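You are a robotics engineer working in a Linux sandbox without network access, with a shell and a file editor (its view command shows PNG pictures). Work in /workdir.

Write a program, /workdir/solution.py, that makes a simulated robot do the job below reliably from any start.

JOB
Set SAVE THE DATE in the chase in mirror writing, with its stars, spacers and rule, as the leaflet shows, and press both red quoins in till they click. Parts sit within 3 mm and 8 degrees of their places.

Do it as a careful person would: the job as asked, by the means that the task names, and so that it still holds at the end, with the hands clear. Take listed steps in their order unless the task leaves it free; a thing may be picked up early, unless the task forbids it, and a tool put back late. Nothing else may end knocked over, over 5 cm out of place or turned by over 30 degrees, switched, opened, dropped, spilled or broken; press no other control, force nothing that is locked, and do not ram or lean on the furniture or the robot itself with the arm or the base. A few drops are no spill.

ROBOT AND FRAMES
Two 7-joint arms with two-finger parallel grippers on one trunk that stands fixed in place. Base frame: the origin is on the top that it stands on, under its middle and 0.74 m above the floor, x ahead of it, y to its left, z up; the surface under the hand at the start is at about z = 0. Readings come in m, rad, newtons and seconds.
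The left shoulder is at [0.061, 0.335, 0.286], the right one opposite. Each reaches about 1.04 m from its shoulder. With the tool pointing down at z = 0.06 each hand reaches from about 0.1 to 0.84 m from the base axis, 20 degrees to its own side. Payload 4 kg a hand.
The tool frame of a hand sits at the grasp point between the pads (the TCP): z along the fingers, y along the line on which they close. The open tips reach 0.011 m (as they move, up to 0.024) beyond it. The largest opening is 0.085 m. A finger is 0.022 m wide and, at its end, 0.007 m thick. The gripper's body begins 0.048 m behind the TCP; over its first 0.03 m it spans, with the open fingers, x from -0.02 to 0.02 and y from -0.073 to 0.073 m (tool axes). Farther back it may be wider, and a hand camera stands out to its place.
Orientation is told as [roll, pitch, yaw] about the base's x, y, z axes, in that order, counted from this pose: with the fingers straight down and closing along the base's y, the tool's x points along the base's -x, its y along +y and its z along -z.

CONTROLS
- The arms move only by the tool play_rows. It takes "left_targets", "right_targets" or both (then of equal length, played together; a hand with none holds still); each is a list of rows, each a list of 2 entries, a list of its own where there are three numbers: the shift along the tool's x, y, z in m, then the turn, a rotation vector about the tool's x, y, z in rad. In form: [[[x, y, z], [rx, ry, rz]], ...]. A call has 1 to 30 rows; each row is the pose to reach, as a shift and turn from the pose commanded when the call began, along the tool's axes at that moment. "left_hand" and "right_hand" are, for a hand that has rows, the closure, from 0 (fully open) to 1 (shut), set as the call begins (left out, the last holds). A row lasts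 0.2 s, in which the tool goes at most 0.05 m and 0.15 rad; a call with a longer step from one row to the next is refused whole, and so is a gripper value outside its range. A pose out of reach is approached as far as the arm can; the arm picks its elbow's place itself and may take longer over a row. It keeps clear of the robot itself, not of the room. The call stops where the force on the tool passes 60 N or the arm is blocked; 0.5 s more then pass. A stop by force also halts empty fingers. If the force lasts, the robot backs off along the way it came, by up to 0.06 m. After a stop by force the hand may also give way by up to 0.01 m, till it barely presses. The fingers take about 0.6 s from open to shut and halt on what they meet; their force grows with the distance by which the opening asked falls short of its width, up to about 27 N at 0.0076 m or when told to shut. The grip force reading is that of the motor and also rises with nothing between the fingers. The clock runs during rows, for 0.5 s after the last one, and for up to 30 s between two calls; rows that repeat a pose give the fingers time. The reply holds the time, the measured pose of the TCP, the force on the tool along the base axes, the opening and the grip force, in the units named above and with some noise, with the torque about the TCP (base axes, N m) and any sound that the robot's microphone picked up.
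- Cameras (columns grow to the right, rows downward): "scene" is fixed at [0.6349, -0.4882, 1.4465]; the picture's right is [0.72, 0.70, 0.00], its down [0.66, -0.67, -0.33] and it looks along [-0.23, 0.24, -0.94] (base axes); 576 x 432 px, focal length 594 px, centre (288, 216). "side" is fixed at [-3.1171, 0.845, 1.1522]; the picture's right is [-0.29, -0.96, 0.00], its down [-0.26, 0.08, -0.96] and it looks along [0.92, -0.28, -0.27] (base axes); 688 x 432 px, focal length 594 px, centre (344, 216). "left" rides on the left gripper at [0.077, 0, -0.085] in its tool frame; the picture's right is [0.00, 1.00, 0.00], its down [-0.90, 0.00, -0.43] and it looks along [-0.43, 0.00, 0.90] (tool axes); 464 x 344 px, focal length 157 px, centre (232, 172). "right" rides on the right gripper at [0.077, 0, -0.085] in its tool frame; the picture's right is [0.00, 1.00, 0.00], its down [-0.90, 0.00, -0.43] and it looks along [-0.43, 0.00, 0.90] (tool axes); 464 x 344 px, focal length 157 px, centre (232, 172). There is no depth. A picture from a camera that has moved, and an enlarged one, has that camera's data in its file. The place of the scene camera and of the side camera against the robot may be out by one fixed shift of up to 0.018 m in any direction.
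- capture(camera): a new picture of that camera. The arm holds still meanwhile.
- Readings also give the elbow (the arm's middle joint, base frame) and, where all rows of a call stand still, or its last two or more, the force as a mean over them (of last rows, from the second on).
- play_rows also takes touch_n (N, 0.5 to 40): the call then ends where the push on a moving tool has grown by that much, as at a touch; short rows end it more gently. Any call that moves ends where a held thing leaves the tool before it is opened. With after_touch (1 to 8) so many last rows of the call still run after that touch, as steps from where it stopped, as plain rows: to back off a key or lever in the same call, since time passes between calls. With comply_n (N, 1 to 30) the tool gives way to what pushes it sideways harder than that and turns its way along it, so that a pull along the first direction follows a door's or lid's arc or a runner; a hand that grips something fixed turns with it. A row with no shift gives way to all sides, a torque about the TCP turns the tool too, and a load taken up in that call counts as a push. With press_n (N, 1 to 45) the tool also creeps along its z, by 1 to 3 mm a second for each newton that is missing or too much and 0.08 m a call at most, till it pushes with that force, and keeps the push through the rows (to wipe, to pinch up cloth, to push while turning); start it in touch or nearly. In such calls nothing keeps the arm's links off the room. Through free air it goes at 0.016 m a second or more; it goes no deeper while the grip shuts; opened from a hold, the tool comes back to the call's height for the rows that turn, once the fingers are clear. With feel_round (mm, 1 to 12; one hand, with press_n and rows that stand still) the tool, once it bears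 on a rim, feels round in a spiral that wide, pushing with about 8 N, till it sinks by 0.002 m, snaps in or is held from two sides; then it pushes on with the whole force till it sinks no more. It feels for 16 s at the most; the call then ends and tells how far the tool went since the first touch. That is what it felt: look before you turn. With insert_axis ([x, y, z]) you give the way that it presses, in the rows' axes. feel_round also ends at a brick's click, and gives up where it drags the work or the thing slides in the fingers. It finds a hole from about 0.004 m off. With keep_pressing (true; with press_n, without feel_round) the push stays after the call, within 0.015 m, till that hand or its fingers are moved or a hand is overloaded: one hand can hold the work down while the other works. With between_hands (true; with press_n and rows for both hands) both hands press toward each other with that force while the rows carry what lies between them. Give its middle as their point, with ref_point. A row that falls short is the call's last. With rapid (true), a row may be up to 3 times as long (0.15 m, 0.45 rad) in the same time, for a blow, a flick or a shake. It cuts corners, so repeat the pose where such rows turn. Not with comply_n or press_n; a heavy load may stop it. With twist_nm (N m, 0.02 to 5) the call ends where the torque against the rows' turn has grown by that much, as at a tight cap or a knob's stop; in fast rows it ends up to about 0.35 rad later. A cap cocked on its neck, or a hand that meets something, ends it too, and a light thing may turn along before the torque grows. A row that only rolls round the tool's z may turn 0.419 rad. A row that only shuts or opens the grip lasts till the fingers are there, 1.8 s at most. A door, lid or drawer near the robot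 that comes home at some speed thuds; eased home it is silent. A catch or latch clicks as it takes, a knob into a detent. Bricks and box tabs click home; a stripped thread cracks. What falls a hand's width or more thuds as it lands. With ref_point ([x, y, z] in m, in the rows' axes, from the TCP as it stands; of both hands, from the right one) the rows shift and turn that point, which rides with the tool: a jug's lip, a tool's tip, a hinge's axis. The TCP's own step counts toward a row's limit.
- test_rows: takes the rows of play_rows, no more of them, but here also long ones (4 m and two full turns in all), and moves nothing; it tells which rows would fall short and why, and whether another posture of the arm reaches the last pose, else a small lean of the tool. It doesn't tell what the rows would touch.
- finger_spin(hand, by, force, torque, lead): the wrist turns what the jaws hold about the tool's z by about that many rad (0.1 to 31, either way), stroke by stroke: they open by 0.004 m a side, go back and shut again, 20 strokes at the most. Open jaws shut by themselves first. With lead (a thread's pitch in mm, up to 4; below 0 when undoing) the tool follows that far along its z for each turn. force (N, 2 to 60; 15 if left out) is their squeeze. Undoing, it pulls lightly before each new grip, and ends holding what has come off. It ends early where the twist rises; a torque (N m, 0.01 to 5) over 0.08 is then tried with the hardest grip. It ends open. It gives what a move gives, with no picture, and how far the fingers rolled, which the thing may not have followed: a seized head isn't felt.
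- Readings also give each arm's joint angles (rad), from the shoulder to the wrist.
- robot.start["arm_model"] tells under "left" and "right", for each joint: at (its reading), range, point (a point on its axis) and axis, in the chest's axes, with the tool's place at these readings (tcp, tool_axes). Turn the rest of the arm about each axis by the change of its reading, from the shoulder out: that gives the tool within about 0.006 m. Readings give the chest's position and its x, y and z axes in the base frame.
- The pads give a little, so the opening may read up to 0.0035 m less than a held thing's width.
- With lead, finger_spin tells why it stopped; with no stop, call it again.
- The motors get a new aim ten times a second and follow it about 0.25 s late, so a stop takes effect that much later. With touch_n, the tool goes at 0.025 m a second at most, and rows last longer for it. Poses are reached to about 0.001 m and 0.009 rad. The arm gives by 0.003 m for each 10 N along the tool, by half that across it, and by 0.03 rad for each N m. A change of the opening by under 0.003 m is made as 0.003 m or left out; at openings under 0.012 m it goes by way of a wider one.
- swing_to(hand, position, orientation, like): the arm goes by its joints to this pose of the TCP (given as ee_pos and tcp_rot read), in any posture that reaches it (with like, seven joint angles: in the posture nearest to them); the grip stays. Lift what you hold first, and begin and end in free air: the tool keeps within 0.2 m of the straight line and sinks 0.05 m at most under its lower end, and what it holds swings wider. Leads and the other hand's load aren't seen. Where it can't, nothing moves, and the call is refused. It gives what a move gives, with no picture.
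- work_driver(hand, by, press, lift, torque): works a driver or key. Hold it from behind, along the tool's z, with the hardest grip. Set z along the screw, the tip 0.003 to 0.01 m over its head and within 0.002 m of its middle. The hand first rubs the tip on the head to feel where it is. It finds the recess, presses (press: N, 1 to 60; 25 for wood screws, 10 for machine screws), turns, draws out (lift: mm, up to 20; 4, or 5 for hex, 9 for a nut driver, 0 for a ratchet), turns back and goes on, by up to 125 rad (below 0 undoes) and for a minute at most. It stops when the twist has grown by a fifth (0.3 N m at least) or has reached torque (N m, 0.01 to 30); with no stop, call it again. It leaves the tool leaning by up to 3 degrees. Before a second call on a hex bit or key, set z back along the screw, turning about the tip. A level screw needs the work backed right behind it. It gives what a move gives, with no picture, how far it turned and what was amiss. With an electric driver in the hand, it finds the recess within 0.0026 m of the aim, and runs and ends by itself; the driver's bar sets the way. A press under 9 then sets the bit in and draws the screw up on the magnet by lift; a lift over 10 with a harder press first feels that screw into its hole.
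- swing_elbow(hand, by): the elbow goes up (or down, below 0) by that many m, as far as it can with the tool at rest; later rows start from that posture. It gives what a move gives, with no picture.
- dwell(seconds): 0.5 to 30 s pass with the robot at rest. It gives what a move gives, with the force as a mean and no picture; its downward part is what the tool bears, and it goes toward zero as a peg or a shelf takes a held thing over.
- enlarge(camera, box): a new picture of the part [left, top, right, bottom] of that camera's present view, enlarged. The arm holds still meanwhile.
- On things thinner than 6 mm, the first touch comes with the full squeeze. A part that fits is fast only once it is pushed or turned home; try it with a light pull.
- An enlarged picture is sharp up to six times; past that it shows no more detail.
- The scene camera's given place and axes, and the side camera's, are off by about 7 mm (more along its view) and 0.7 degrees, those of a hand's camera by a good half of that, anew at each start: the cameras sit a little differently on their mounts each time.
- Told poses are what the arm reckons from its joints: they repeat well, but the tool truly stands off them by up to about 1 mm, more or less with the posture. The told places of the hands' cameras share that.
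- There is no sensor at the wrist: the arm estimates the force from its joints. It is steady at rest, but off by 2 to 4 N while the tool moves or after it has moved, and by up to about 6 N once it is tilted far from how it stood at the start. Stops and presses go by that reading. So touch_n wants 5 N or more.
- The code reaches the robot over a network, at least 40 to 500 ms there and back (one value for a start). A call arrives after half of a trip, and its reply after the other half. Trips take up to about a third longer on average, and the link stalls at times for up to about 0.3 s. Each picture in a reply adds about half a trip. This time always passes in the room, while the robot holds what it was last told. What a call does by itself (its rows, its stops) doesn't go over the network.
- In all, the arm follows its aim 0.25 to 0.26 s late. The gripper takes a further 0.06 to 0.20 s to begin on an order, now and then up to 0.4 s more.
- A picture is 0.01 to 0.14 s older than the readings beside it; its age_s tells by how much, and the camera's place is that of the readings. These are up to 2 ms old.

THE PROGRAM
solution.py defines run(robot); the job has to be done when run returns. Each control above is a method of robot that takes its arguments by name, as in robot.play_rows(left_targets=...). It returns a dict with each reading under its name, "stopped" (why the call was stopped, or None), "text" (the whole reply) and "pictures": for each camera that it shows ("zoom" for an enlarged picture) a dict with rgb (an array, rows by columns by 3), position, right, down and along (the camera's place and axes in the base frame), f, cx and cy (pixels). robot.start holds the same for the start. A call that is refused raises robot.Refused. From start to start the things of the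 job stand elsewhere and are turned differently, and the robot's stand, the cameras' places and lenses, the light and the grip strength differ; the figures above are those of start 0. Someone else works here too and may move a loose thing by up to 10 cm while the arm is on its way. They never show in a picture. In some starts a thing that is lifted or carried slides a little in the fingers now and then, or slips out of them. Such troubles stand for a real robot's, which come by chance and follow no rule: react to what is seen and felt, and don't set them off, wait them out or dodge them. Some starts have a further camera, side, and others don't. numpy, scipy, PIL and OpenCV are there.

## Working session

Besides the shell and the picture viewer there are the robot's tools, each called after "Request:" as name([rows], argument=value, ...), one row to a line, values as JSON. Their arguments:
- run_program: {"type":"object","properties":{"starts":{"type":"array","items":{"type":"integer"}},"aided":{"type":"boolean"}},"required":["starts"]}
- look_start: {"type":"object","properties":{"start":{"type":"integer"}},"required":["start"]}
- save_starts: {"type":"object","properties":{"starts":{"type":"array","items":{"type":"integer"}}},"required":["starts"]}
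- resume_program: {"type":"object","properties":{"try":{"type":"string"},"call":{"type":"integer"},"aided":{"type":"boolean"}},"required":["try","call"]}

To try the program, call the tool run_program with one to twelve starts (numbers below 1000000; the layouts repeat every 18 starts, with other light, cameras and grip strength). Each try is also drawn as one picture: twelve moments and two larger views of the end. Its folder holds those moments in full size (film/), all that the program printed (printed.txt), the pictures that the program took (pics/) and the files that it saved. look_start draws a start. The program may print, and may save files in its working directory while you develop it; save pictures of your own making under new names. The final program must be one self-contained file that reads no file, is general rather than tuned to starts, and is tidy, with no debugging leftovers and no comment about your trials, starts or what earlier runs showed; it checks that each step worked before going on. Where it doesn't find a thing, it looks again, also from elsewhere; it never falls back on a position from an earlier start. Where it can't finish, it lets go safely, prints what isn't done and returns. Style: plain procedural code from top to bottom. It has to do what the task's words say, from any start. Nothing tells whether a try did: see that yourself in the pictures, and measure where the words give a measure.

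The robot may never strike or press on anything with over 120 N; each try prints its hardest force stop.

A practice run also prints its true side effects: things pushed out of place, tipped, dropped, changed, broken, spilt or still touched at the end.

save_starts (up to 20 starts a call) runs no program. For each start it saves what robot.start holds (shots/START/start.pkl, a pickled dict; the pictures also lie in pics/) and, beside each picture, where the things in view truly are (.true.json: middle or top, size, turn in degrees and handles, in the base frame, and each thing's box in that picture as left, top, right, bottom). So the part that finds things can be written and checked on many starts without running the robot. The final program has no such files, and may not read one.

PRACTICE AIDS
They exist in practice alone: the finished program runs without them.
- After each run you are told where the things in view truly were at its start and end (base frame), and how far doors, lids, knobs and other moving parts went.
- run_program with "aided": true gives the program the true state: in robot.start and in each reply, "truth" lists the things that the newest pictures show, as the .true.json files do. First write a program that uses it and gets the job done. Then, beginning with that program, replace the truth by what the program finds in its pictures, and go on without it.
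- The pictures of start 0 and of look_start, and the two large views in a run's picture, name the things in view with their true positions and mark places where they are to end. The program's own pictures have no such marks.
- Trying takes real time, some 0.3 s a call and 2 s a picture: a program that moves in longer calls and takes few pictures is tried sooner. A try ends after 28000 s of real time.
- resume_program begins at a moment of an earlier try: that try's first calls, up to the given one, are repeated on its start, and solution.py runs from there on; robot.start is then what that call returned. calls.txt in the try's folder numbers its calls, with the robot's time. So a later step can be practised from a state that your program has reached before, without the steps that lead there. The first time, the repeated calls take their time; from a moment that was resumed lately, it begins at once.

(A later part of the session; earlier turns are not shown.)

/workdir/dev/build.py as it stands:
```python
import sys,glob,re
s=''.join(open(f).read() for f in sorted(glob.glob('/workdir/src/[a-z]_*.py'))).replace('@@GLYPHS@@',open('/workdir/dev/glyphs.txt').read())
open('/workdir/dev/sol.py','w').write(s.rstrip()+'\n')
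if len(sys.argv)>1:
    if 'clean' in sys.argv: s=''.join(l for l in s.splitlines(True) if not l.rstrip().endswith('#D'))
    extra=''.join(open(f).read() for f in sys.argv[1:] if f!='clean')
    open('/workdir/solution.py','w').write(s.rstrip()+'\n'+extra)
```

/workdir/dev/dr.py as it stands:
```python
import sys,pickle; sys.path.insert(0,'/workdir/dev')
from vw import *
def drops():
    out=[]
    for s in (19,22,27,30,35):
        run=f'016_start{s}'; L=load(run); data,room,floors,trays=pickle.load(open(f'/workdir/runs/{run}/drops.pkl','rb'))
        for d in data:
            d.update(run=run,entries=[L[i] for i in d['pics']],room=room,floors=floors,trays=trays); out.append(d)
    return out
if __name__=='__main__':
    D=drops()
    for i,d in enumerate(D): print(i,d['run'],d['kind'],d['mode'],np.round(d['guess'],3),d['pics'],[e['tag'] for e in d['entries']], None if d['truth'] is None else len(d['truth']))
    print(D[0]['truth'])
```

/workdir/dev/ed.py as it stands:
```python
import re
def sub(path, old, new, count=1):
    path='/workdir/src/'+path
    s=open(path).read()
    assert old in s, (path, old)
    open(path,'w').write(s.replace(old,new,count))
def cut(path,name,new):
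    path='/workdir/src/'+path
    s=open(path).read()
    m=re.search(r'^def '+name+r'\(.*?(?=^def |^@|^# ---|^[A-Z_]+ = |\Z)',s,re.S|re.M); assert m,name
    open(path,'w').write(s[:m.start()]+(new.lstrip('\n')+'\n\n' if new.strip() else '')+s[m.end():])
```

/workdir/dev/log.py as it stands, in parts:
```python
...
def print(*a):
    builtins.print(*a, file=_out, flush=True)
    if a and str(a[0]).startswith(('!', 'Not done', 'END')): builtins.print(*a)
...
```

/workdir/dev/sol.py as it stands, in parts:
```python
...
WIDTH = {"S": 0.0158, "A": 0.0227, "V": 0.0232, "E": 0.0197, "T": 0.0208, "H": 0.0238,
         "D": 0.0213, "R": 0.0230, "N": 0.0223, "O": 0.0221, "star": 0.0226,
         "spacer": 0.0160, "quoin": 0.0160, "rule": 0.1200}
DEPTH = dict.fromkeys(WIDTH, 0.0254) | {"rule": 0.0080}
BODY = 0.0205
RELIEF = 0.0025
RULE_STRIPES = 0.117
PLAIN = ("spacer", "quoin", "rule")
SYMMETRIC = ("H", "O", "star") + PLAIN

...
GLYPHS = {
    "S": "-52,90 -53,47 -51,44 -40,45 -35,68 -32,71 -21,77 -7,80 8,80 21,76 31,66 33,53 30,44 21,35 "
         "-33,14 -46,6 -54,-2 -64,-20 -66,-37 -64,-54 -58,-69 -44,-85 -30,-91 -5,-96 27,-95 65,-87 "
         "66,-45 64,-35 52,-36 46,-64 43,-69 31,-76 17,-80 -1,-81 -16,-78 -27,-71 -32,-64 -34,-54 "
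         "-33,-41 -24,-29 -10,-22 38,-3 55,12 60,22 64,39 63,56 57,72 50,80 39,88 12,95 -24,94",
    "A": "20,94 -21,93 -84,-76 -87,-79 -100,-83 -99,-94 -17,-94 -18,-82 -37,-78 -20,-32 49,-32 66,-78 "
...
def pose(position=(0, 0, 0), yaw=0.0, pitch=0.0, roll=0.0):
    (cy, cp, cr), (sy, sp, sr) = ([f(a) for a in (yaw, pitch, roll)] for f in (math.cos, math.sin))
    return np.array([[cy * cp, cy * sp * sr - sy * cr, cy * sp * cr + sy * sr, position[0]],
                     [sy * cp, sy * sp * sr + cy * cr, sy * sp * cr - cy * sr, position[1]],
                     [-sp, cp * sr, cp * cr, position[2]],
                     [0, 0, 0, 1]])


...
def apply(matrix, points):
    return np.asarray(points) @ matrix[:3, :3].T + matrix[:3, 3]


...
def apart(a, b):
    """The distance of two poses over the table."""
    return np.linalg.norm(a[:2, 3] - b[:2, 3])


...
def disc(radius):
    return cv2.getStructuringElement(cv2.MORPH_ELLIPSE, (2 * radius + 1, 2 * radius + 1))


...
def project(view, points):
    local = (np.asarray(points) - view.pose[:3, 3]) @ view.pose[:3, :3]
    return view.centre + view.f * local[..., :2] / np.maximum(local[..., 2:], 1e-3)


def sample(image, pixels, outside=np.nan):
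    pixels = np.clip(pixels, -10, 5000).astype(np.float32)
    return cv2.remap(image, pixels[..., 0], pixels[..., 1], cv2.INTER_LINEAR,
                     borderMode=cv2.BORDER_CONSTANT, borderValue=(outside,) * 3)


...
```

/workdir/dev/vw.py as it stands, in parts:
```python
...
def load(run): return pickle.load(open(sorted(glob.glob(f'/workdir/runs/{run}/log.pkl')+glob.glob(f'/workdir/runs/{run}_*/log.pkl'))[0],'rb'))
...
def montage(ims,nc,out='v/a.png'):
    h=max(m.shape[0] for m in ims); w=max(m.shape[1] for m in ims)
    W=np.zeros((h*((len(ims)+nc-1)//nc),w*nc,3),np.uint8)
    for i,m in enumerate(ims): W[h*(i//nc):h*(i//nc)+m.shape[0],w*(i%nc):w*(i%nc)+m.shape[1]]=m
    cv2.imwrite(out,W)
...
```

View /workdir/v/d0.png

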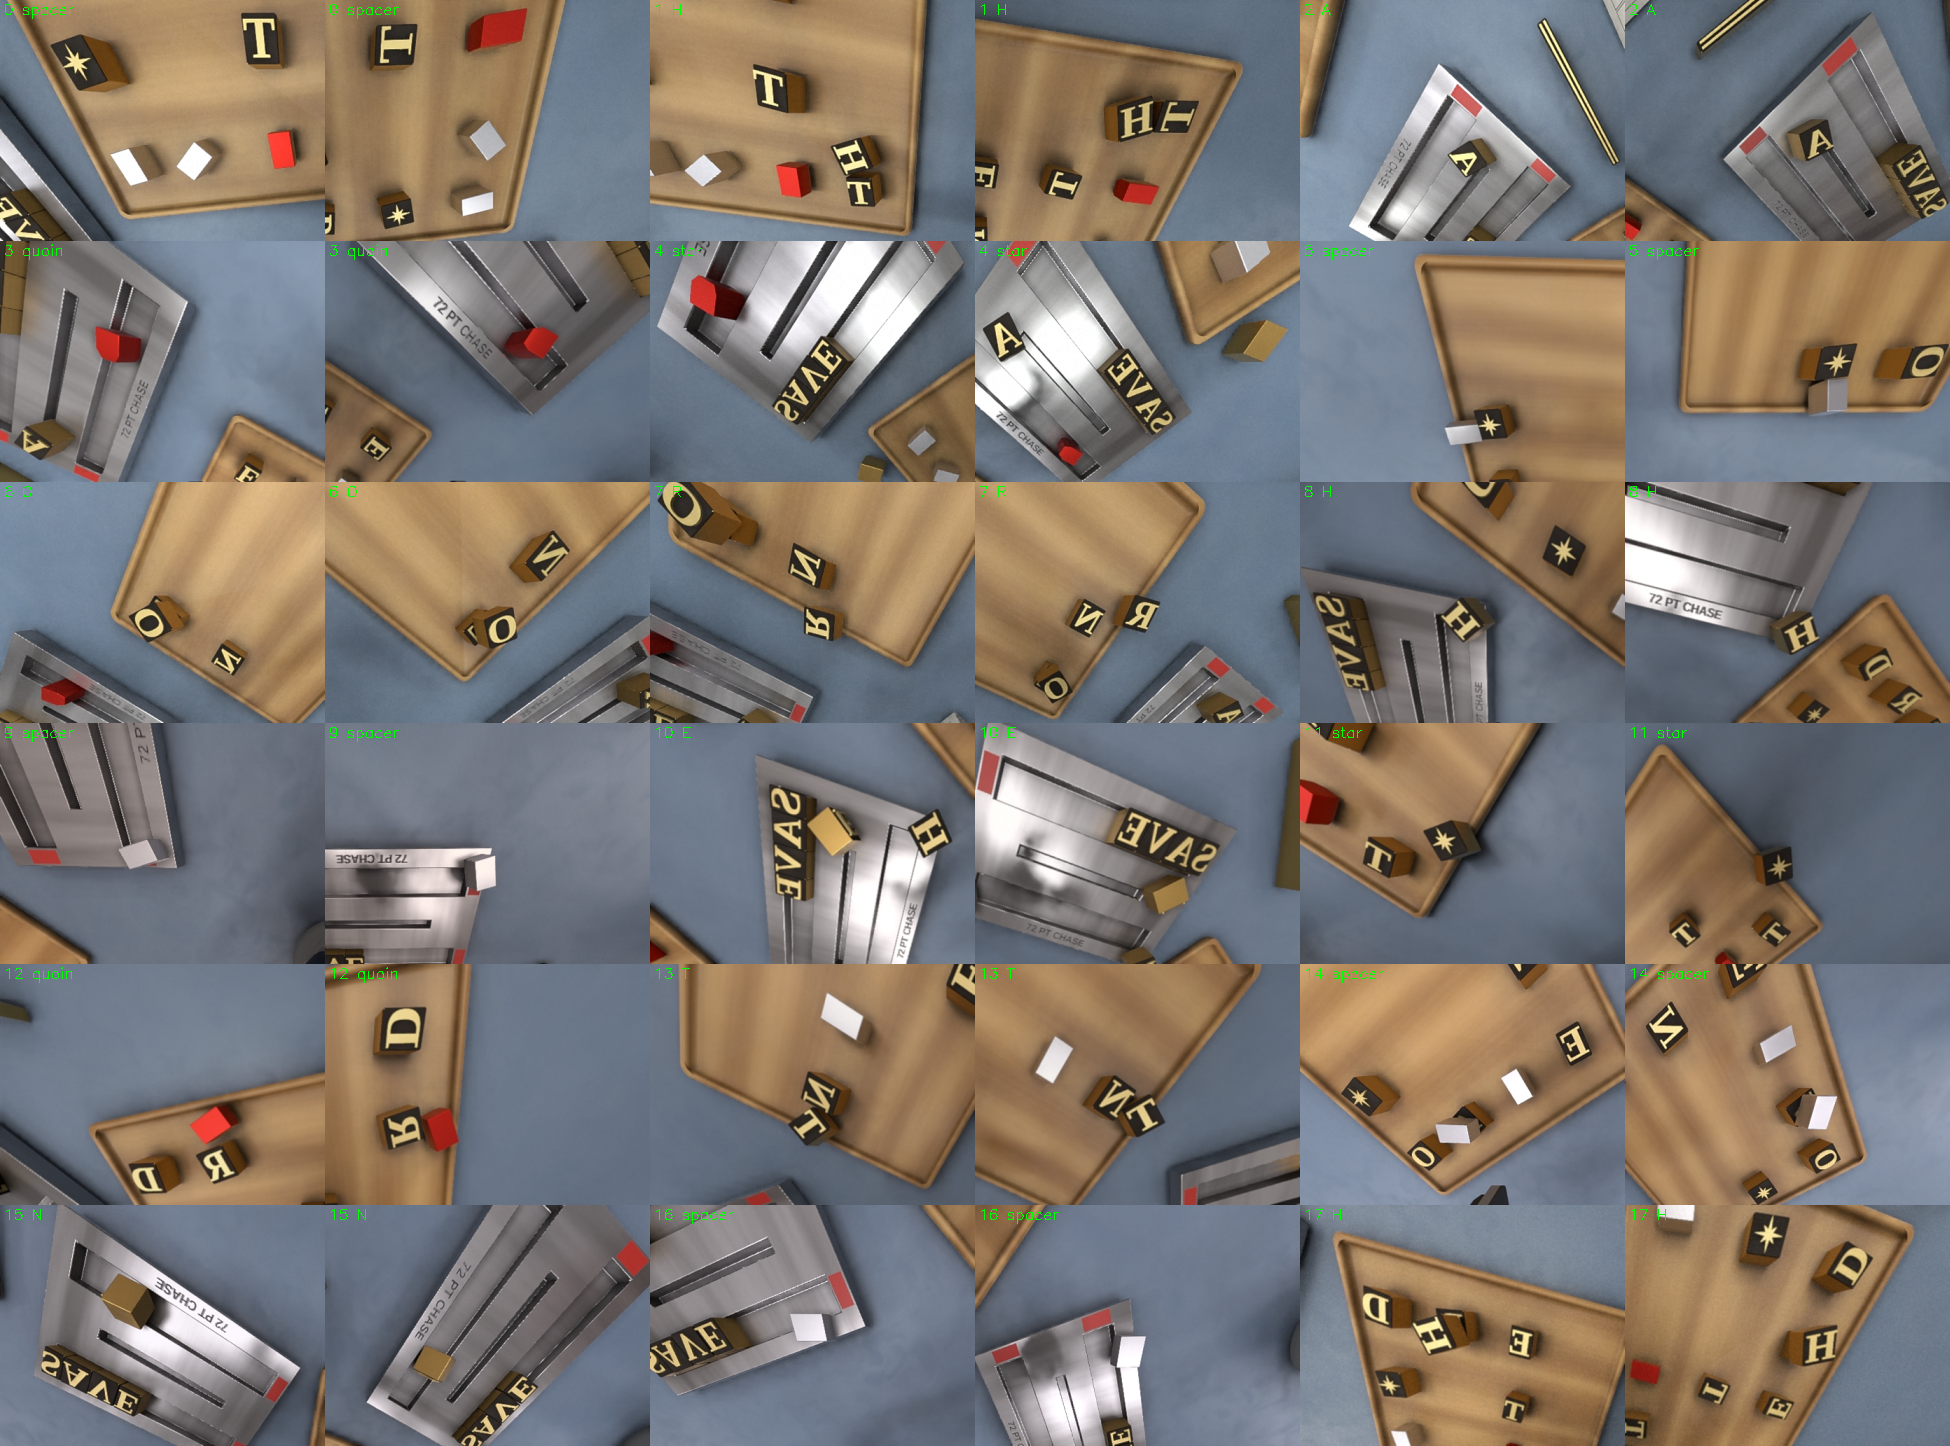

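View /workdir/v/d18.png

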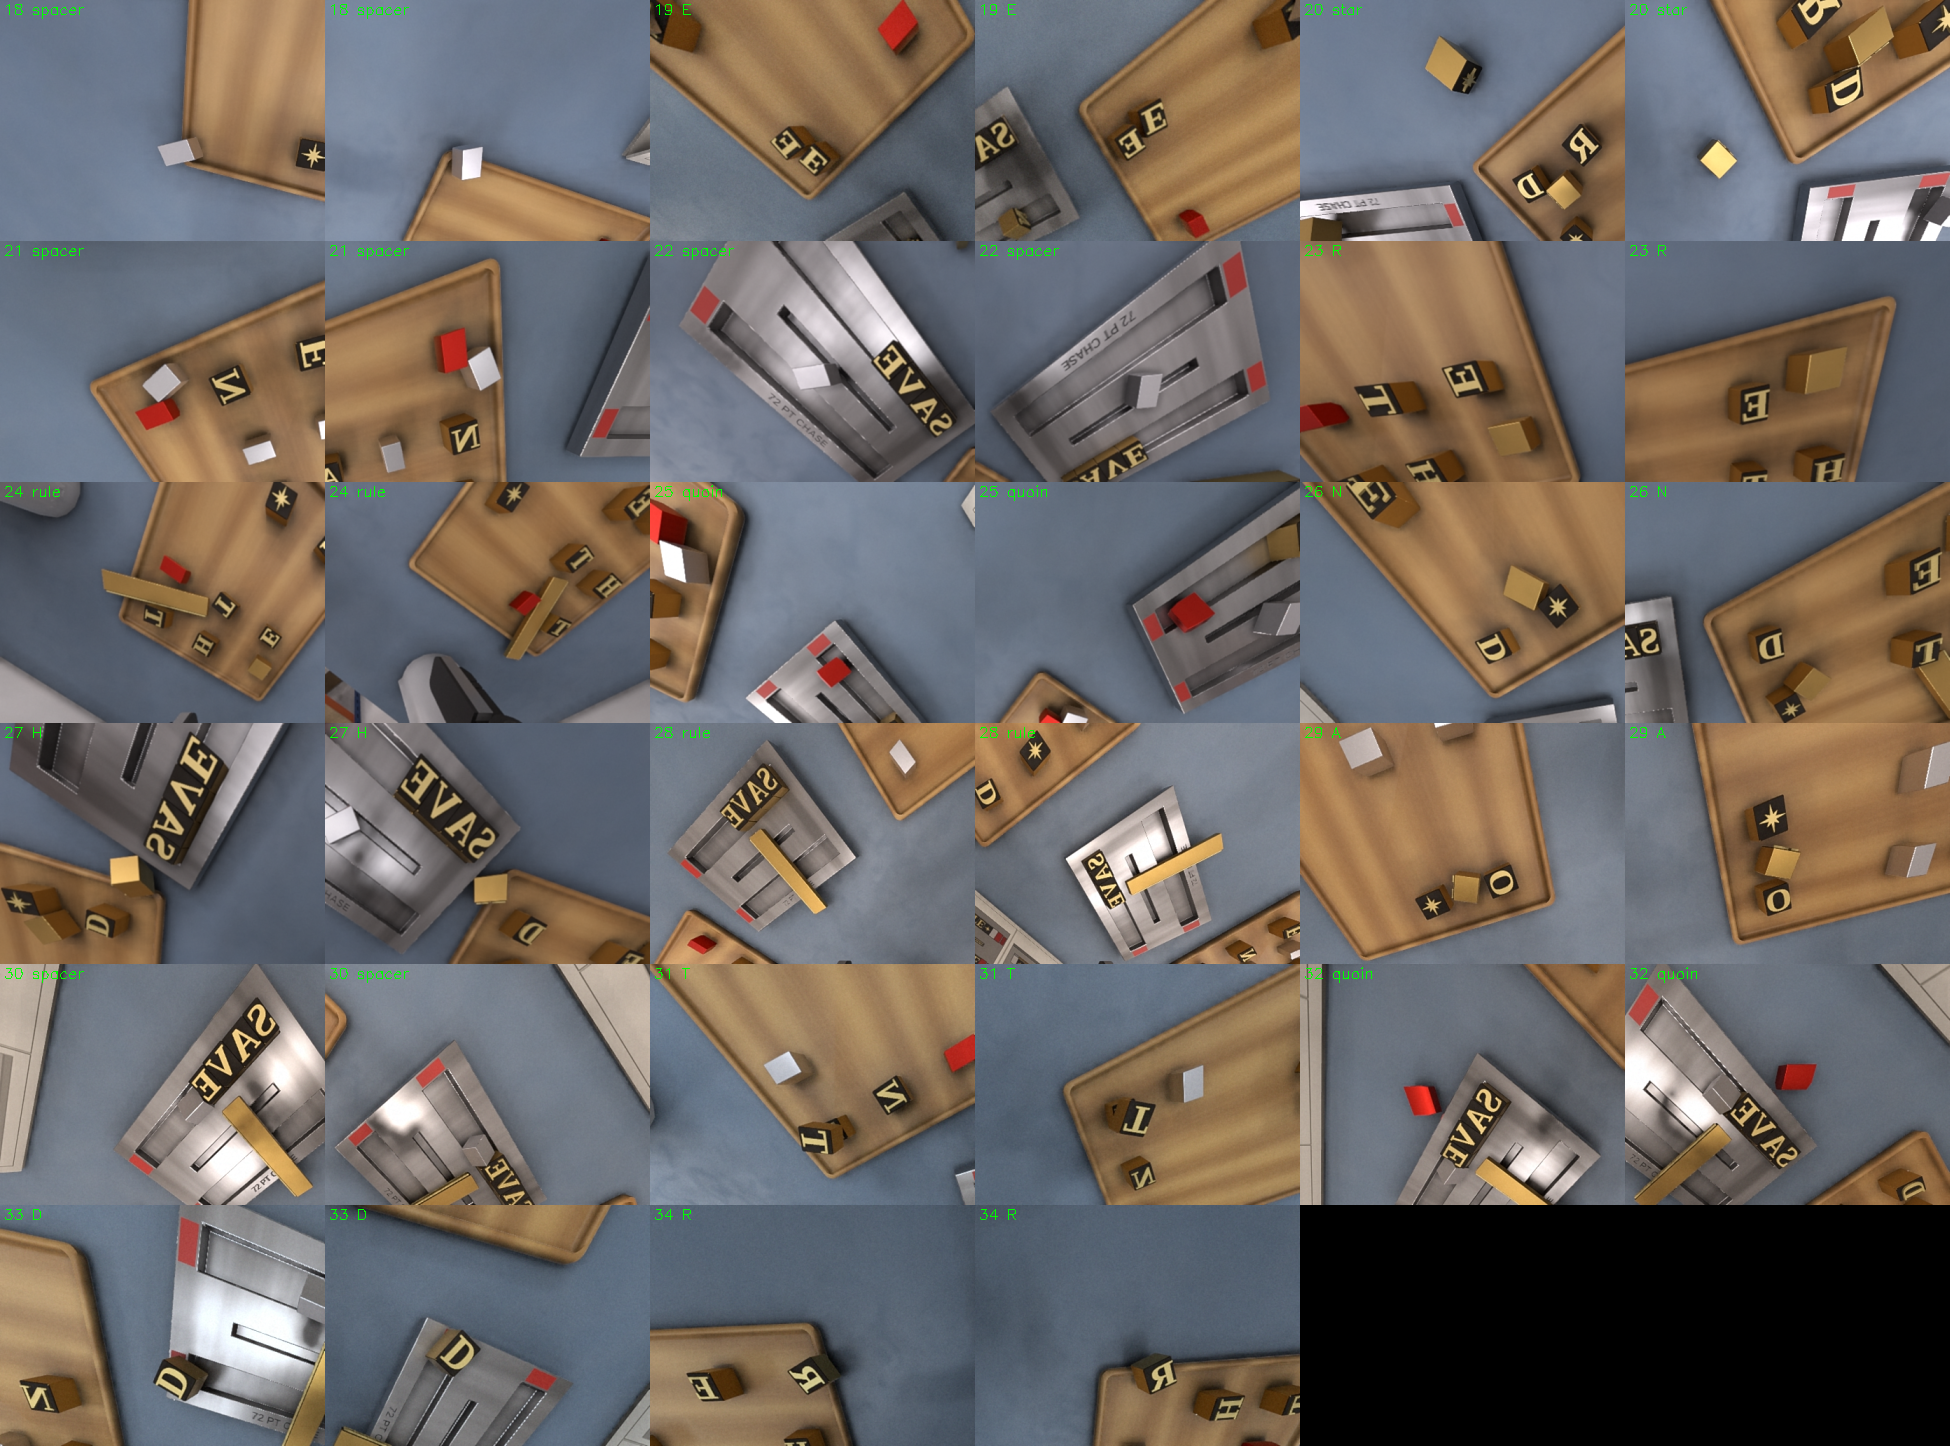

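```bash
cd /workdir/dev; cat > dr3.py <<'E'
from dr import *
D=drops(); ims=[]
for i in (3,4,12,25,32):
    for e in D[i]['entries']:
        m=cv2.imdecode(e['jpg'],1).astype(float); red=((m[...,0]>2.6*m[...,1])&(m[...,0]>50)).astype(np.float32)
        s=cv2.GaussianBlur(red,(0,0),10); y,x=np.unravel_index(s.argmax(),s.shape)
        c=cv2.getRectSubPix(np.ascontiguousarray(m[...,::-1]).astype(np.uint8),(100,100),(int(x),int(y)))
        ims.append(cv2.resize(c,None,fx=2.6,fy=2.6,interpolation=cv2.INTER_CUBIC))
montage(ims,5,'/workdir/v/a.png')
import json,glob
for t in json.load(open(glob.glob('/workdir/shots/0/**/*scene.true.json',recursive=True)[0])):
    if 'block' not in t['name']: print({k:v for k,v in t.items() if k!='box'})
E
python3 dr3.py | cut -c1-260
```

```text
Traceback (most recent call last):
  File "/workdir/dev/dr3.py", line 12, in <module>
    if 'block' not in t['name']: print({k:v for k,v in t.items() if k!='box'})
                      ~^^^^^^^^
TypeError: string indices must be integers, not 'str'
```

View /workdir/v/a.png

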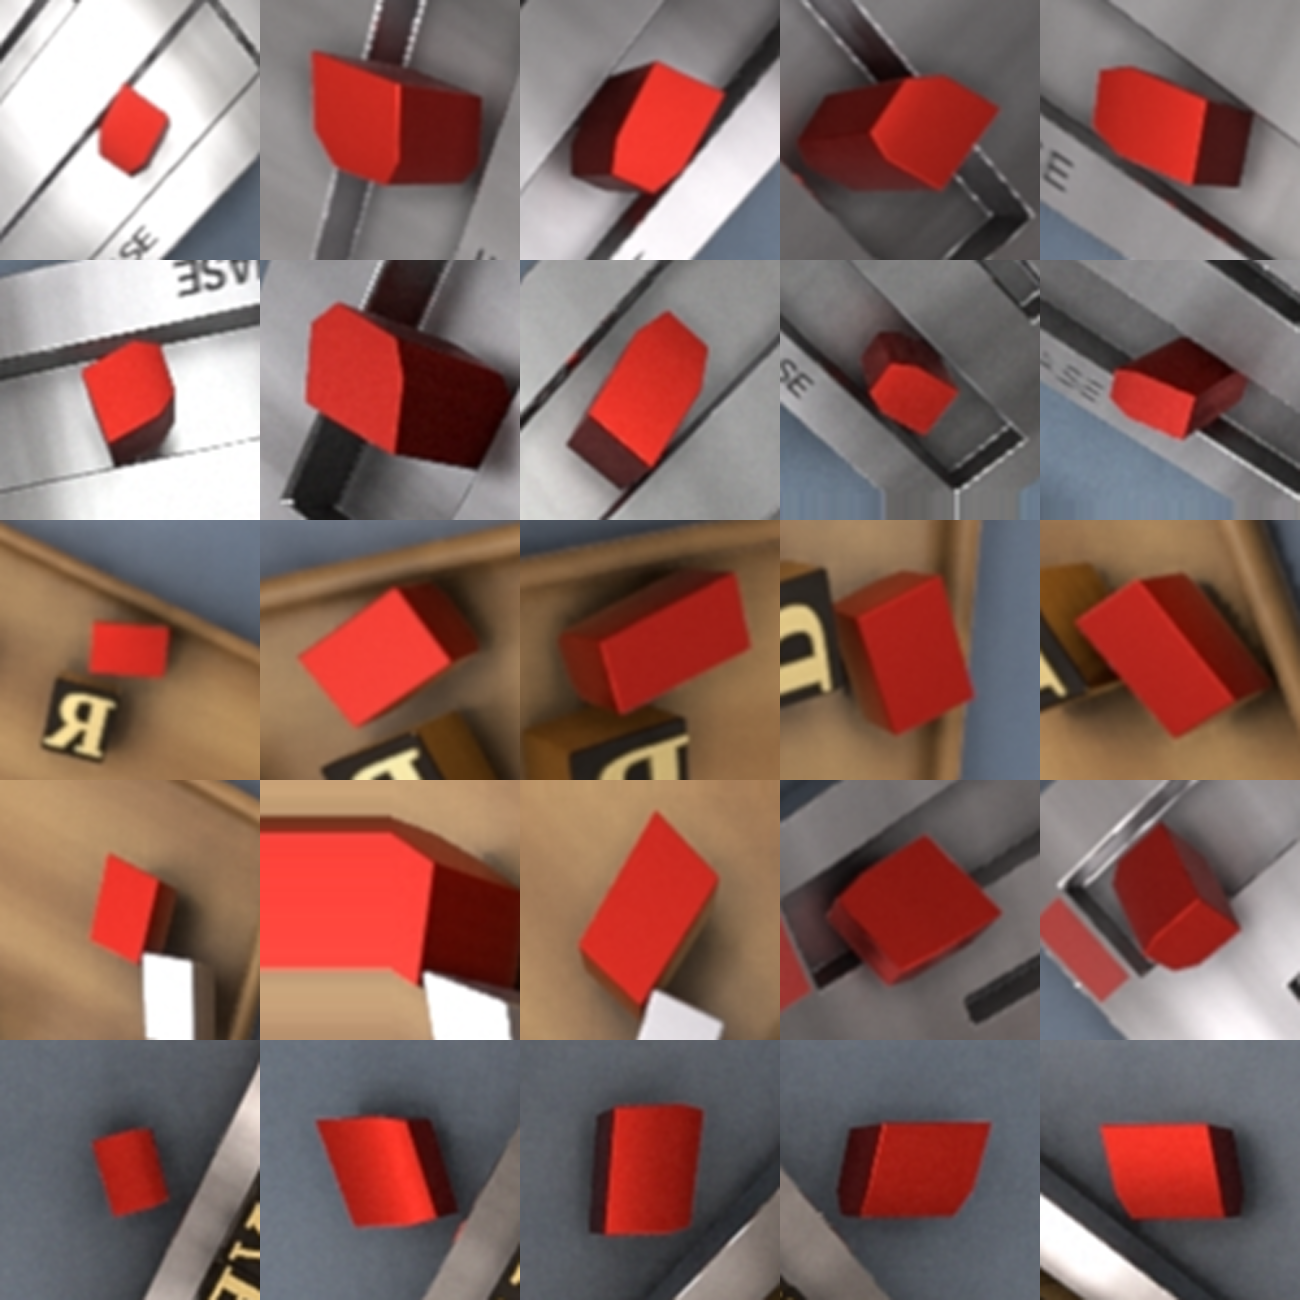

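```bash
cd /workdir; python3 - <<'E'
import json,glob
j=json.load(open(glob.glob('/workdir/shots/0/**/*scene.true.json',recursive=True)[0]))
print(j.keys())
for t in j[list(j.keys())[-1]] if isinstance(j[list(j.keys())[-1]],list) else []:
    if 'block' not in t['name']: print({k:v for k,v in t.items() if k!='box'})
E
cat > src/b_tell.py <<'E'
# ------------------------------------------------------------------- parts that lie any way up

EDGE_BINS = 12
CUBE_TURNS = Rotation.create_group("O").as_matrix()


@lru_cache(None)
def solid(kind):
    """The body of a part as a prism: its corners about its centre, its edges as pairs of corners,
    and its faces, the top first, as normals and as lists of corners."""
    x, y, z = WIDTH[kind] / 2, DEPTH[kind] / 2, BODY / 2
    half = [(x, z), (x, QUOIN_TAPER - z), (QUOIN_SOLE / 2, -z)] if kind == "quoin" else [(x, z), (x, -z)]
    profile = [(-x, z)] + half + [(-a, b) for a, b in half[:0:-1]]
    n = len(profile)
    corners = np.array([(a, side, b) for side in (-y, y) for a, b in profile])
    faces = [[k, (k + 1) % n, (k + 1) % n + n, k + n] for k in range(n)] + [[*range(n)][::-1], [*range(n, 2 * n)]]
    normals = np.array([np.cross(*np.diff(corners[face[:3]], axis=0)) for face in faces])
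    normals /= np.linalg.norm(normals, axis=1, keepdims=True)
    pairs = np.array(sorted({(min(pair), max(pair)) for face in faces for pair in zip(face, np.roll(face, 1))}))
    unit = np.eye(2 * n)
    shares = np.linspace(0.12, 0.88, 4)[:, None]
    return SimpleNamespace(
        corners=corners, normals=normals, pairs=pairs,
        offsets=np.array([normal @ corners[face[0]] for normal, face in zip(normals, faces)]),
        borders=np.array([[a in face and b in face for a, b in pairs] for face in faces], np.float32),
        on_edges=np.array([shares * unit[a] + (1 - shares) * unit[b] for a, b in pairs], np.float32),
        on_faces=np.array([0.45 * unit[face].mean(axis=0) + 0.55 * unit[face[:2] + face[-2:]] for face in faces], np.float32))


def clues(view, kind, slack):
    """Maps of a view, blurred by some slack: its edges in each direction, then how well each
    point would pass for the top of a part of the kind, and for any other face of it."""
    rgb = cv2.GaussianBlur(view.rgb, (0, 0), 0.8)
    across, down = (cv2.Sobel(np.log(rgb + 20), -1, *order, scale=1 / 8) for order in ((1, 0), (0, 1)))
    slopes = np.array([np.abs(math.cos(turn) * down - math.sin(turn) * across).max(axis=2)
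                       for turn in np.arange(EDGE_BINS) * np.pi / EDGE_BINS])
    steepest = slopes.max(axis=0)
    strength = steepest ** 2 / (steepest ** 2 + 0.025 ** 2)
    lines = strength * (slopes / (steepest + 1e-6)) ** 6
    r, g, b = np.moveaxis(rgb, -1, 0)
    yellow = (g - b) / (g + b + 1)
    if kind == "quoin":
        side = (r > 1.7 * g) & (g < 1.5 * b + 8)
    elif kind == "spacer":
        side = (np.abs(yellow) < 0.06) + 0.5 * ((yellow >= 0.06) & (yellow < 0.18))
    else:
        side = (yellow > 0.15) & (g > 0.45 * r)
    top = side = side - strength
    if kind in GLYPHS:
        dark = (np.maximum(r, b) < 0.4 * np.median(np.maximum(r, b))) & (np.abs(yellow) < 0.15)
        top = cv2.dilate(dark.astype(np.float32), disc(4)) * 2 - 1
    pixels = slack * view.f / (view.pose[2, 3] * 1.2)
    maps = [cv2.dilate(line, disc(round(pixels))) for line in lines] + [top, side]
    maps = [cv2.GaussianBlur(each.astype(np.float32), (0, 0), max(pixels, 0.5)) for each in maps]
    return np.array(maps)


def agreement(views, maps, kind, turns, centres):
    """How well bodies at many poses agree with the views."""
    body = solid(kind)
    total = 0
    for view, layers in zip(views, maps):
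        size = np.array(layers.shape[:0:-1])
        pixels = project(view, body.corners @ turns.transpose(0, 2, 1) + centres[:, None]).astype(np.float32)
        eyes = np.einsum("nij,ni->nj", turns, view.pose[:3, 3] - centres)
        facing = np.maximum(eyes @ body.normals.T - body.offsets, 0) / np.linalg.norm(eyes, axis=1, keepdims=True)

        def mean(weights, mixes, layer):
            u, v = (np.rint(pixels[..., k] @ mixes.reshape(-1, mixes.shape[2]).T).astype(int) for k in (0, 1))
            values = layers[np.repeat(layer, 4, axis=-1), np.clip(v, 0, size[1] - 1), np.clip(u, 0, size[0] - 1)]
            values *= (u >= 0) & (v >= 0) & (u < size[0]) & (v < size[1])
            return (values * np.repeat(weights, 4, axis=1)).sum(axis=1) / (4 * weights.sum(axis=1))

        spans = pixels[:, body.pairs[:, 1]] - pixels[:, body.pairs[:, 0]]
        bins = np.rint(np.arctan2(spans[..., 1], spans[..., 0]) * EDGE_BINS / np.pi).astype(int) % EDGE_BINS
        lengths = np.linalg.norm(spans, axis=2) * (facing @ body.borders > 0)
        total += (mean(lengths, body.on_edges, bins)
                  + 0.5 * mean(facing, body.on_faces, EDGE_BINS + (np.arange(len(body.normals)) > 0)))
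    return total / len(views)
E
python3 - <<'E'
import sys; sys.path.insert(0,'/workdir/dev')
from ed import *
sub('a_head.py','RULE_STRIPES = 0.117\n','RULE_STRIPES = 0.117\nQUOIN_TAPER, QUOIN_SOLE = 0.008, 0.009\n')
E
python3 dev/build.py; cd dev; cat > dr4.py <<'E'
from dr import *
from sol import *
D=drops(); ims=[]
for i in (10,23,30,5,24):
    d=D[i]; v=view(d['entries'][1]); m=clues(v,d['kind'],0.0004)
    ims+=[np.clip(v.rgb[...,::-1],0,255).astype(np.uint8)]+[np.repeat(np.clip(x,0,255).astype(np.uint8)[...,None],3,2) for x in (m[:12].max(0)*255,m[12]*127+127,m[13]*127+127)]
montage(ims,4,'/workdir/v/a.png')
print(solid('quoin').normals.round(2))
E
python3 dr4.py
```

```text
dict_keys(['time_s', 'things'])
{'name': 'type chase', 'centre': [0.281, -0.154, 0.009], 'size': [0.21, 0.144, 0.018], 'yaw': -132.0, 'tilt': 0, 'foot_top_z': [0.0, 0.018]}
[[ 0.    0.    1.  ]
 [ 1.   -0.    0.  ]
 [ 0.92  0.   -0.4 ]
 [ 0.    0.   -1.  ]
 [-0.92  0.   -0.4 ]
 [-1.    0.    0.  ]
 [ 0.   -1.    0.  ]
 [-0.    1.    0.  ]]
```

View /workdir/v/a.png

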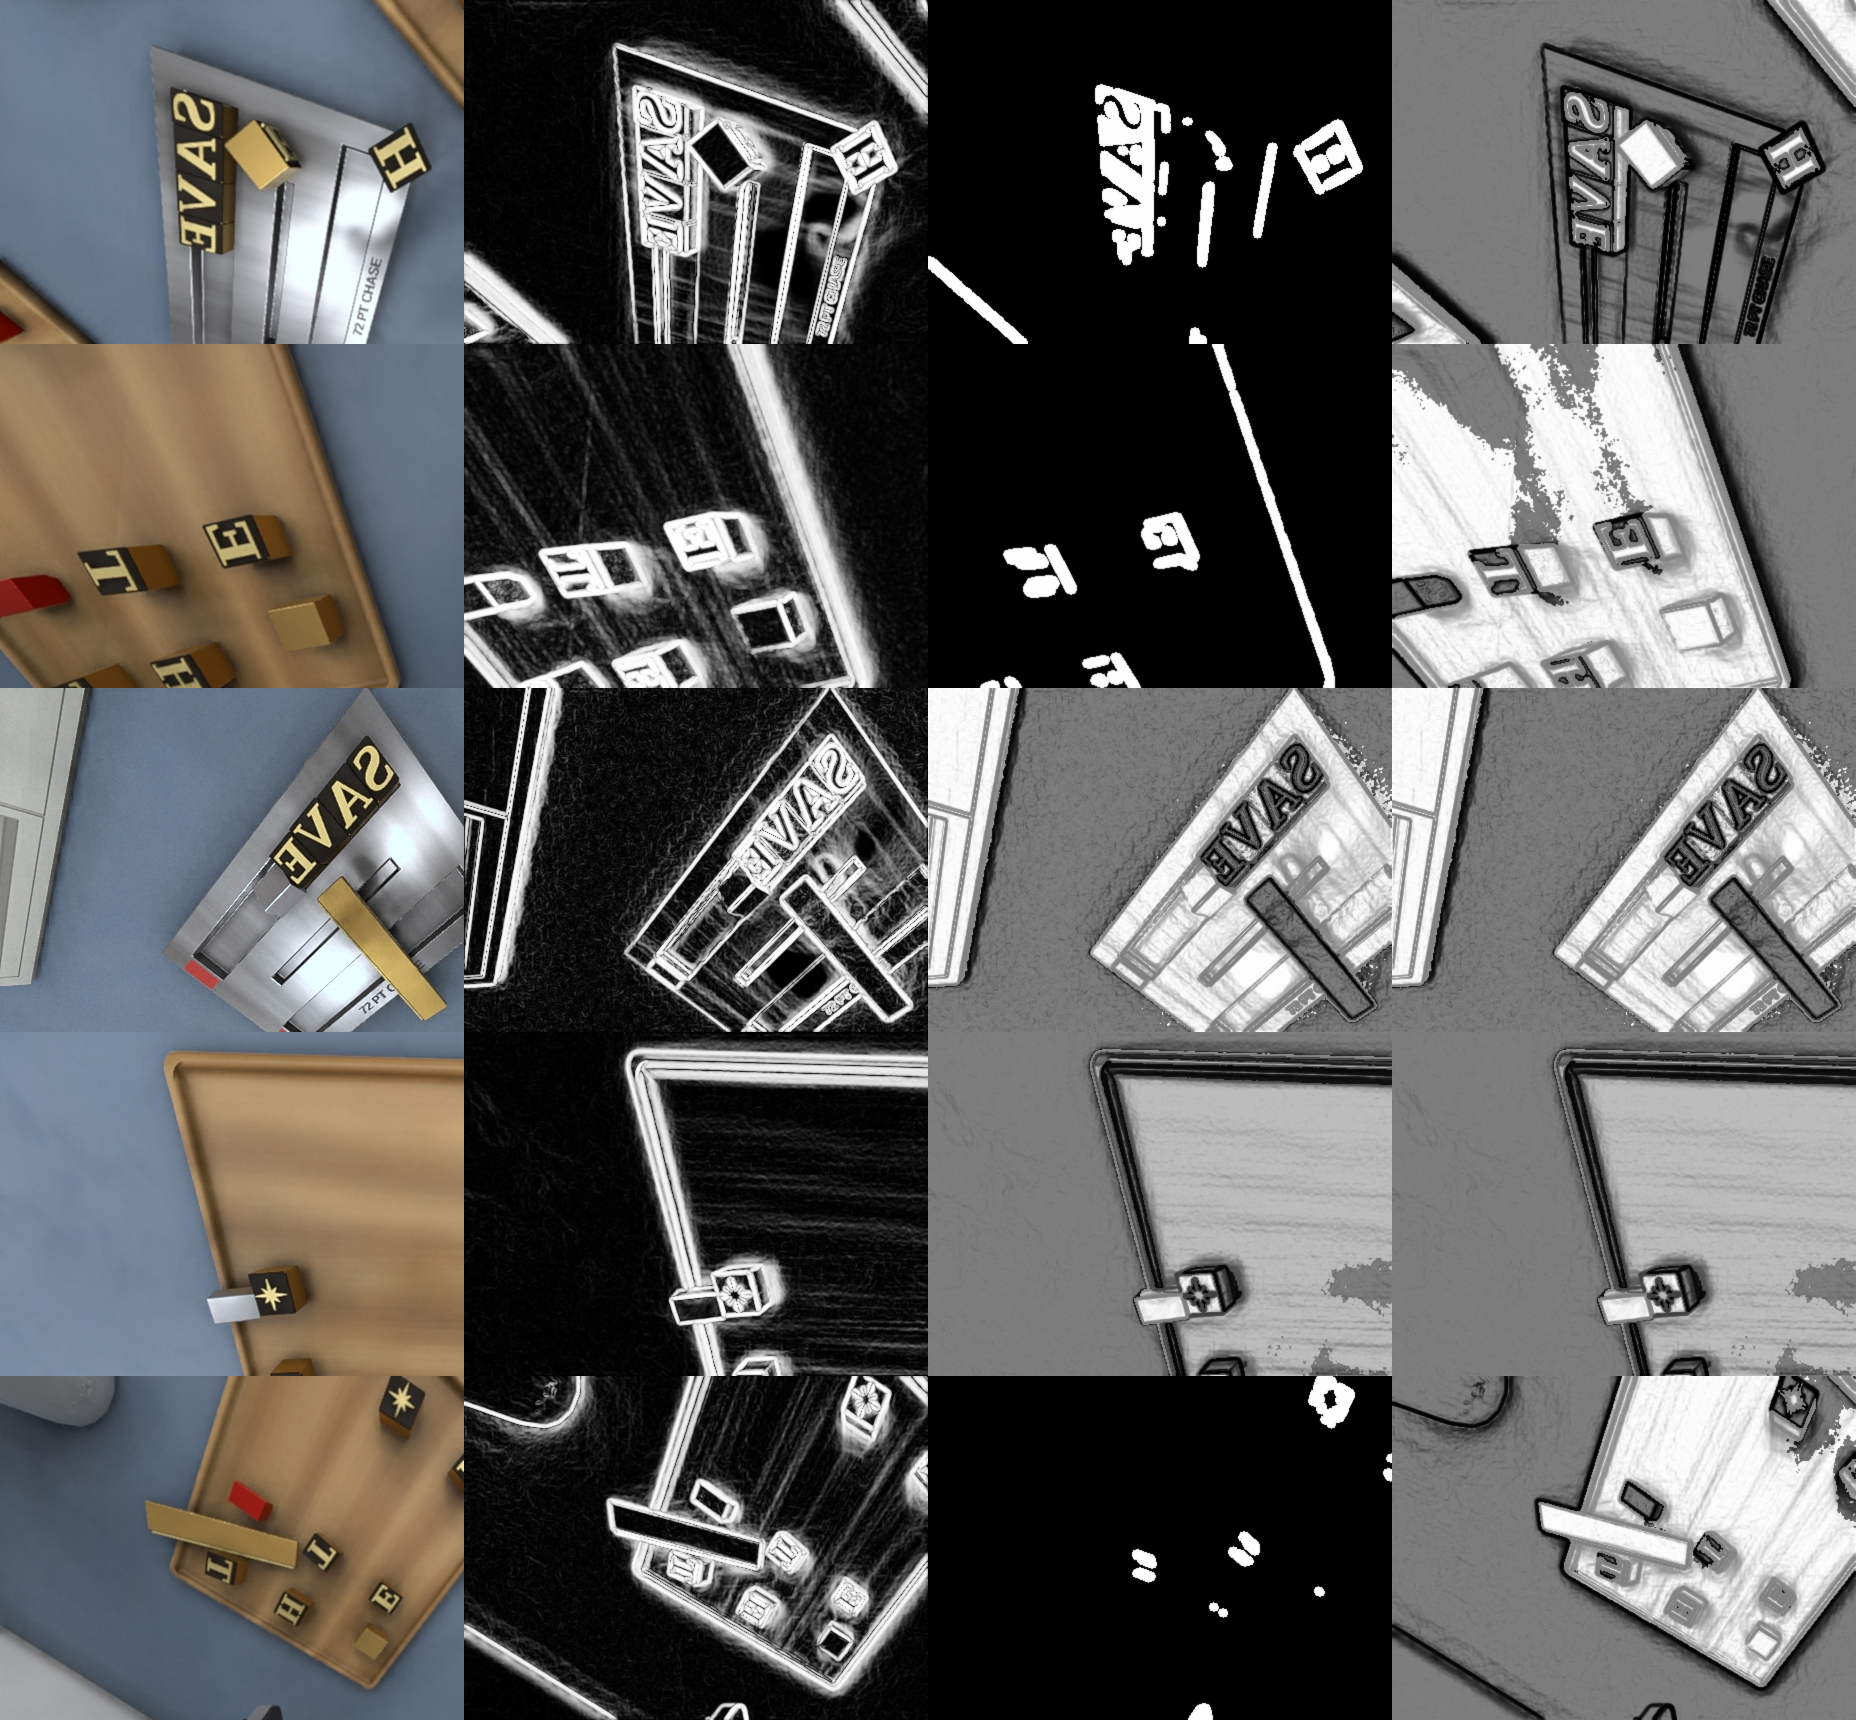

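```bash
cd /workdir; python3 - <<'E'
import sys; sys.path.insert(0,'/workdir/dev')
from ed import *
cut('b_tell.py','clues','''
def clues(view, kind, slack):
    """Maps of a view, blurred by some slack: its edges in each direction, then how well each
    point would pass for the top of a part of the kind, and for any other face of it."""
    rgb = cv2.GaussianBlur(view.rgb, (0, 0), 0.8)
    across, down = (cv2.Sobel(np.log(rgb + 20), -1, *order, scale=1 / 8) for order in ((1, 0), (0, 1)))
    slopes = np.array([np.abs(math.cos(turn) * down - math.sin(turn) * across).max(axis=2)
                       for turn in np.arange(EDGE_BINS) * np.pi / EDGE_BINS])
    steepest = slopes.max(axis=0)
    ridge = np.maximum(steepest - 0.85 * cv2.GaussianBlur(steepest, (0, 0), 2.5), 0)
    strength = ridge / np.hypot(cv2.dilate(ridge, disc(2)), 0.012)
    r, g, b = np.moveaxis(rgb, -1, 0)
    yellow = (g - b) / (g + b + 1)
    if kind == "quoin":
        colour = (r > 1.7 * g) & (g < 1.5 * b + 8)
    elif kind == "spacer":
        colour = (np.abs(yellow) < 0.06) + 0.5 * ((yellow >= 0.06) & (yellow < 0.18))
    else:
        colour = (yellow > 0.15) & (g > 0.45 * r)
    top = side = colour - cv2.dilate(strength, disc(1))
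    if kind in GLYPHS:
        dark = (np.maximum(r, b) < 0.55 * np.median(np.maximum(r, b))) & (np.abs(yellow) < 0.15)
        top = cv2.dilate(dark.astype(np.float32), disc(5)) + cv2.dilate(strength, disc(4)) - 1
    pixels = slack * view.f / (view.pose[2, 3] * 1.2)
    maps = [cv2.dilate(strength * (slope / (steepest + 1e-6)) ** 6, disc(int(pixels))) for slope in slopes]
    return np.array([cv2.GaussianBlur(each.astype(np.float32), (0, 0), max(pixels, 0.7)) for each in maps + [top, side]])
''')
open('/workdir/src/b_tell.py','a').write('''

def find_body(views, kind, middle, radius, ground):
    """The pose of a part near a point, whichever way it lies, and how well it fits the views.
    Random poses are tried, and the best of them are bettered in ever smaller steps."""
    body, random = solid(kind), np.random.default_rng(0)
    probes = np.r_[body.corners, body.corners[body.pairs].mean(axis=1), body.normals * 0.003]
    reach = np.linalg.norm(body.corners[0])

    def scores(turns, centres):
        points = probes @ turns.transpose(0, 2, 1) + centres[:, None]
        sunk = (ground(points) - points[..., 2]).max(axis=1)
        return agreement(views, maps, kind, turns, centres) - 40 * np.maximum(sunk - 0.002, 0)

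    def best(turns, centres, count):
        values = np.concatenate([scores(turns[k:k + 5000], centres[k:k + 5000]) for k in range(0, len(turns), 5000)])
        chosen = np.argsort(-values)[:count]
        return turns[chosen], centres[chosen], values[chosen]

    def spun(count, spread):
        return Rotation.from_rotvec(random.normal(size=(count, 3)) * spread).as_matrix()

    maps = [clues(view, kind, 0.002) for view in views]
    points = random.uniform(-1, 1, (200000, 3)) * [radius, radius, 0.025] + [*middle[:2], 0.028]
    points = points[points[:, 2] > ground(points)]
    edginess = [cv2.GaussianBlur(layers[:EDGE_BINS].max(axis=0), (0, 0), 6) + 0.1 for layers in maps]
    likeness = [cv2.GaussianBlur(layers[EDGE_BINS:].max(axis=0), (0, 0), 4).clip(0, 1) + 0.1 for layers in maps]
    odds = np.prod([sample(a * b, project(view, points.reshape(-1, 1, 3)[:32000]), 0.2)[:, 0]
                    for view, a, b in zip(views, edginess, likeness)], axis=0).astype(float) ** 0.7
    count = 100000
    centres = points[random.choice(len(odds), count, p=odds / odds.sum())] + random.normal(0, 0.002, (count, 3))
    tilts = random.choice([0.03, 0.4], (count, 1))
    turns = spun(count, [0, 0, 9]) @ spun(count, tilts) @ CUBE_TURNS[random.integers(24, size=count)]
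    for slack, keep, rounds in ((0.002, 1200, 6), (0.002, 200, 8), (0.001, 60, 10), (0.0004, 12, 15)):
        if slack < 0.002:
            turns = (turns[:20, None] @ CUBE_TURNS).reshape(-1, 3, 3)
            centres = np.repeat(centres[:20], 24, axis=0)
        maps = [clues(view, kind, slack) for view in views]
        turns, centres, values = best(turns, centres, keep)
        brood = max(8, 3000 // keep)
        for _ in range(rounds):
            steps = slack * random.choice([0.4, 1, 2], (keep * brood, 1))
            tried = (np.repeat(turns, brood, axis=0) @ spun(keep * brood, steps / reach),
                     np.repeat(centres, brood, axis=0) + random.normal(size=(keep * brood, 3)) * steps * 0.7)
            results = scores(*tried)
            winners = results.reshape(keep, brood).argmax(axis=1) + brood * np.arange(keep)
            gain = results[winners] > values
            turns[gain], centres[gain], values[gain] = (each[winners[gain]] for each in (*tried, results))
        turns, centres, values = best(turns, centres, keep)
    found = pose(centres[0])
    found[:3, :3] = turns[0]
    return found @ pose((0, 0, BODY / 2)), values[0]
''')
E
python3 dev/build.py; cd dev; cat > dr5.py <<'E'
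from dr import *
from sol import *
import sol,time
def draw(v,kind,P,size=110,sc=2):
    b=solid(kind); C=P@pose((0,0,-BODY/2)); px=project(v,apply(C,b.corners)); c=px.mean(0)
    if kind=='rule': size*=2; sc/=2
    im=cv2.getRectSubPix(np.ascontiguousarray(np.clip(v.rgb[...,::-1],0,255).astype(np.uint8)),(size,size),tuple(map(float,c)))
    im=cv2.resize(im,None,fx=sc,fy=sc,interpolation=cv2.INTER_CUBIC)
    q=((px-c+(size-1)/2)+.5)*sc-.5
    eye=apply(np.linalg.inv(C),v.pose[:3,3]); vis=(b.normals@eye-b.offsets>0)@b.borders>0
    for k,(i,j) in enumerate(b.pairs):
        if vis[k]: cv2.line(im,tuple(np.round(q[i]*16).astype(int)),tuple(np.round(q[j]*16).astype(int)),(255,0,255) if b.borders[0,k] else (0,255,0),1,cv2.LINE_AA,4)
    return im
def make_ground(d,others):
    def ground(points):
        z=np.zeros(points.shape[:-1])
        l=apply(np.linalg.inv(d['chase']),points); x,y=np.abs(l[...,0]),np.abs(l[...,1])
        z=np.where((x<0.103)&(y<0.07),np.where((np.abs(y-0.042)<0.015)&(x<0.091)|(y<0.006)&(x<0.062),0.008,0.018),z)
        for k,P in others:
            if math.dist(P[:2,3],d['guess'][:2])<0.2:
                l=apply(np.linalg.inv(P),points)
                z=np.where((np.abs(l[...,0])<WIDTH[k]/2-0.003)&(np.abs(l[...,1])<DEPTH[k]/2-0.003),np.maximum(z,P[2,3]),z)
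        return z
    return ground
if __name__=='__main__':
    D=drops(); ids=[int(a) for a in sys.argv[1:]] or range(len(D)); ims=[]
    for i in ids:
        d=D[i]; vs=[view(e) for e in d['entries']]
        before=D[i-1]['loose'] if i and D[i-1]['run']==d['run'] else None
        others=[(k,P) for k,P in d['loose'] if k!=d['kind'] or math.dist(P[:2,3],d['guess'][:2])>0.04 or (before is not None and any(k==k2 and apart(P,Q)<0.004 for k2,Q in before))]+[(k,d['chase']@P) for k,P in d['done']]
        t=time.time(); P,s=find_body(vs,d['kind'],d['guess'],0.09,make_ground(d,others))
        c=apply(P,(0,0,-BODY/2))
        print(i,d['kind'],f"{s:.2f} c {np.round(c*1000,1)} up {np.round(P[2,:3],2)} off {math.dist(c[:2],d['guess'][:2])*1000:.0f} t {time.time()-t:.1f}",flush=True)
        for v in (vs[1],vs[3]):
            m=draw(v,d['kind'],P); cv2.putText(m,f"{i} {d['kind']} {s:.2f}",(3,14),0,0.5,(0,255,255),1); ims.append(m)
    montage(ims,8,'/workdir/v/a.png')
E
python3 dr5.py 0 3 4 5 7 10 13 15 16 17 23 24 27 28 30 32
```

```text
0 spacer 0.90 c [ 337.7 -240.6   14.6] up [-0.01  0.   -1.  ] off 11 t 6.5
3 quoin 0.87 c [274.   -8.8  19.9] up [0.02 1.   0.01] off 36 t 6.8
4 star 0.93 c [ 267.5 -192.    11.9] up [ 0.01 -0.01 -1.  ] off 98 t 5.7
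5 spacer 0.54 c [294.5 345.7  25.9] up [-0.13  0.02  0.99] off 42 t 5.6
7 R 0.90 c [385.3 128.   21.8] up [ 0.02 -0.01  1.  ] off 13 t 5.6
10 E 0.91 c [359.7 -86.2  27.5] up [-1.   -0.    0.03] off 34 t 5.9
13 T 0.84 c [345.6 162.9  19.7] up [-0.14  0.27  0.95] off 17 t 5.5
15 N 0.93 c [318.8   6.8  25.1] up [-0.    0.61 -0.79] off 39 t 5.5
16 spacer 0.90 c [203.9 -82.8  25.5] up [-1.   -0.    0.01] off 20 t 5.6
17 H 0.79 c [ 322.8 -274.1   39.2] up [ 0.02  0.04 -1.  ] off 15 t 5.8
23 R 0.97 c [ 372.8 -313.5   17.6] up [-0.  0. -1.] off 38 t 5.8
24 rule 0.84 c [ 220.4 -337.9   13.3] up [ 0.07 -1.    0.06] off 26 t 5.5
27 H 0.94 c [ 340.8 -102.9   18.3] up [-0.58  0.79 -0.21] off 26 t 5.7
28 rule 0.86 c [323.  -41.5  21.7] up [-0.02  1.   -0.02] off 21 t 5.4
30 spacer 0.86 c [399.5 -33.2  19.9] up [-0.82 -0.01  0.57] off 38 t 5.6
32 quoin 0.86 c [446.  -84.8   7.5] up [-1.    0.   -0.04] off 34 t 7.2
```

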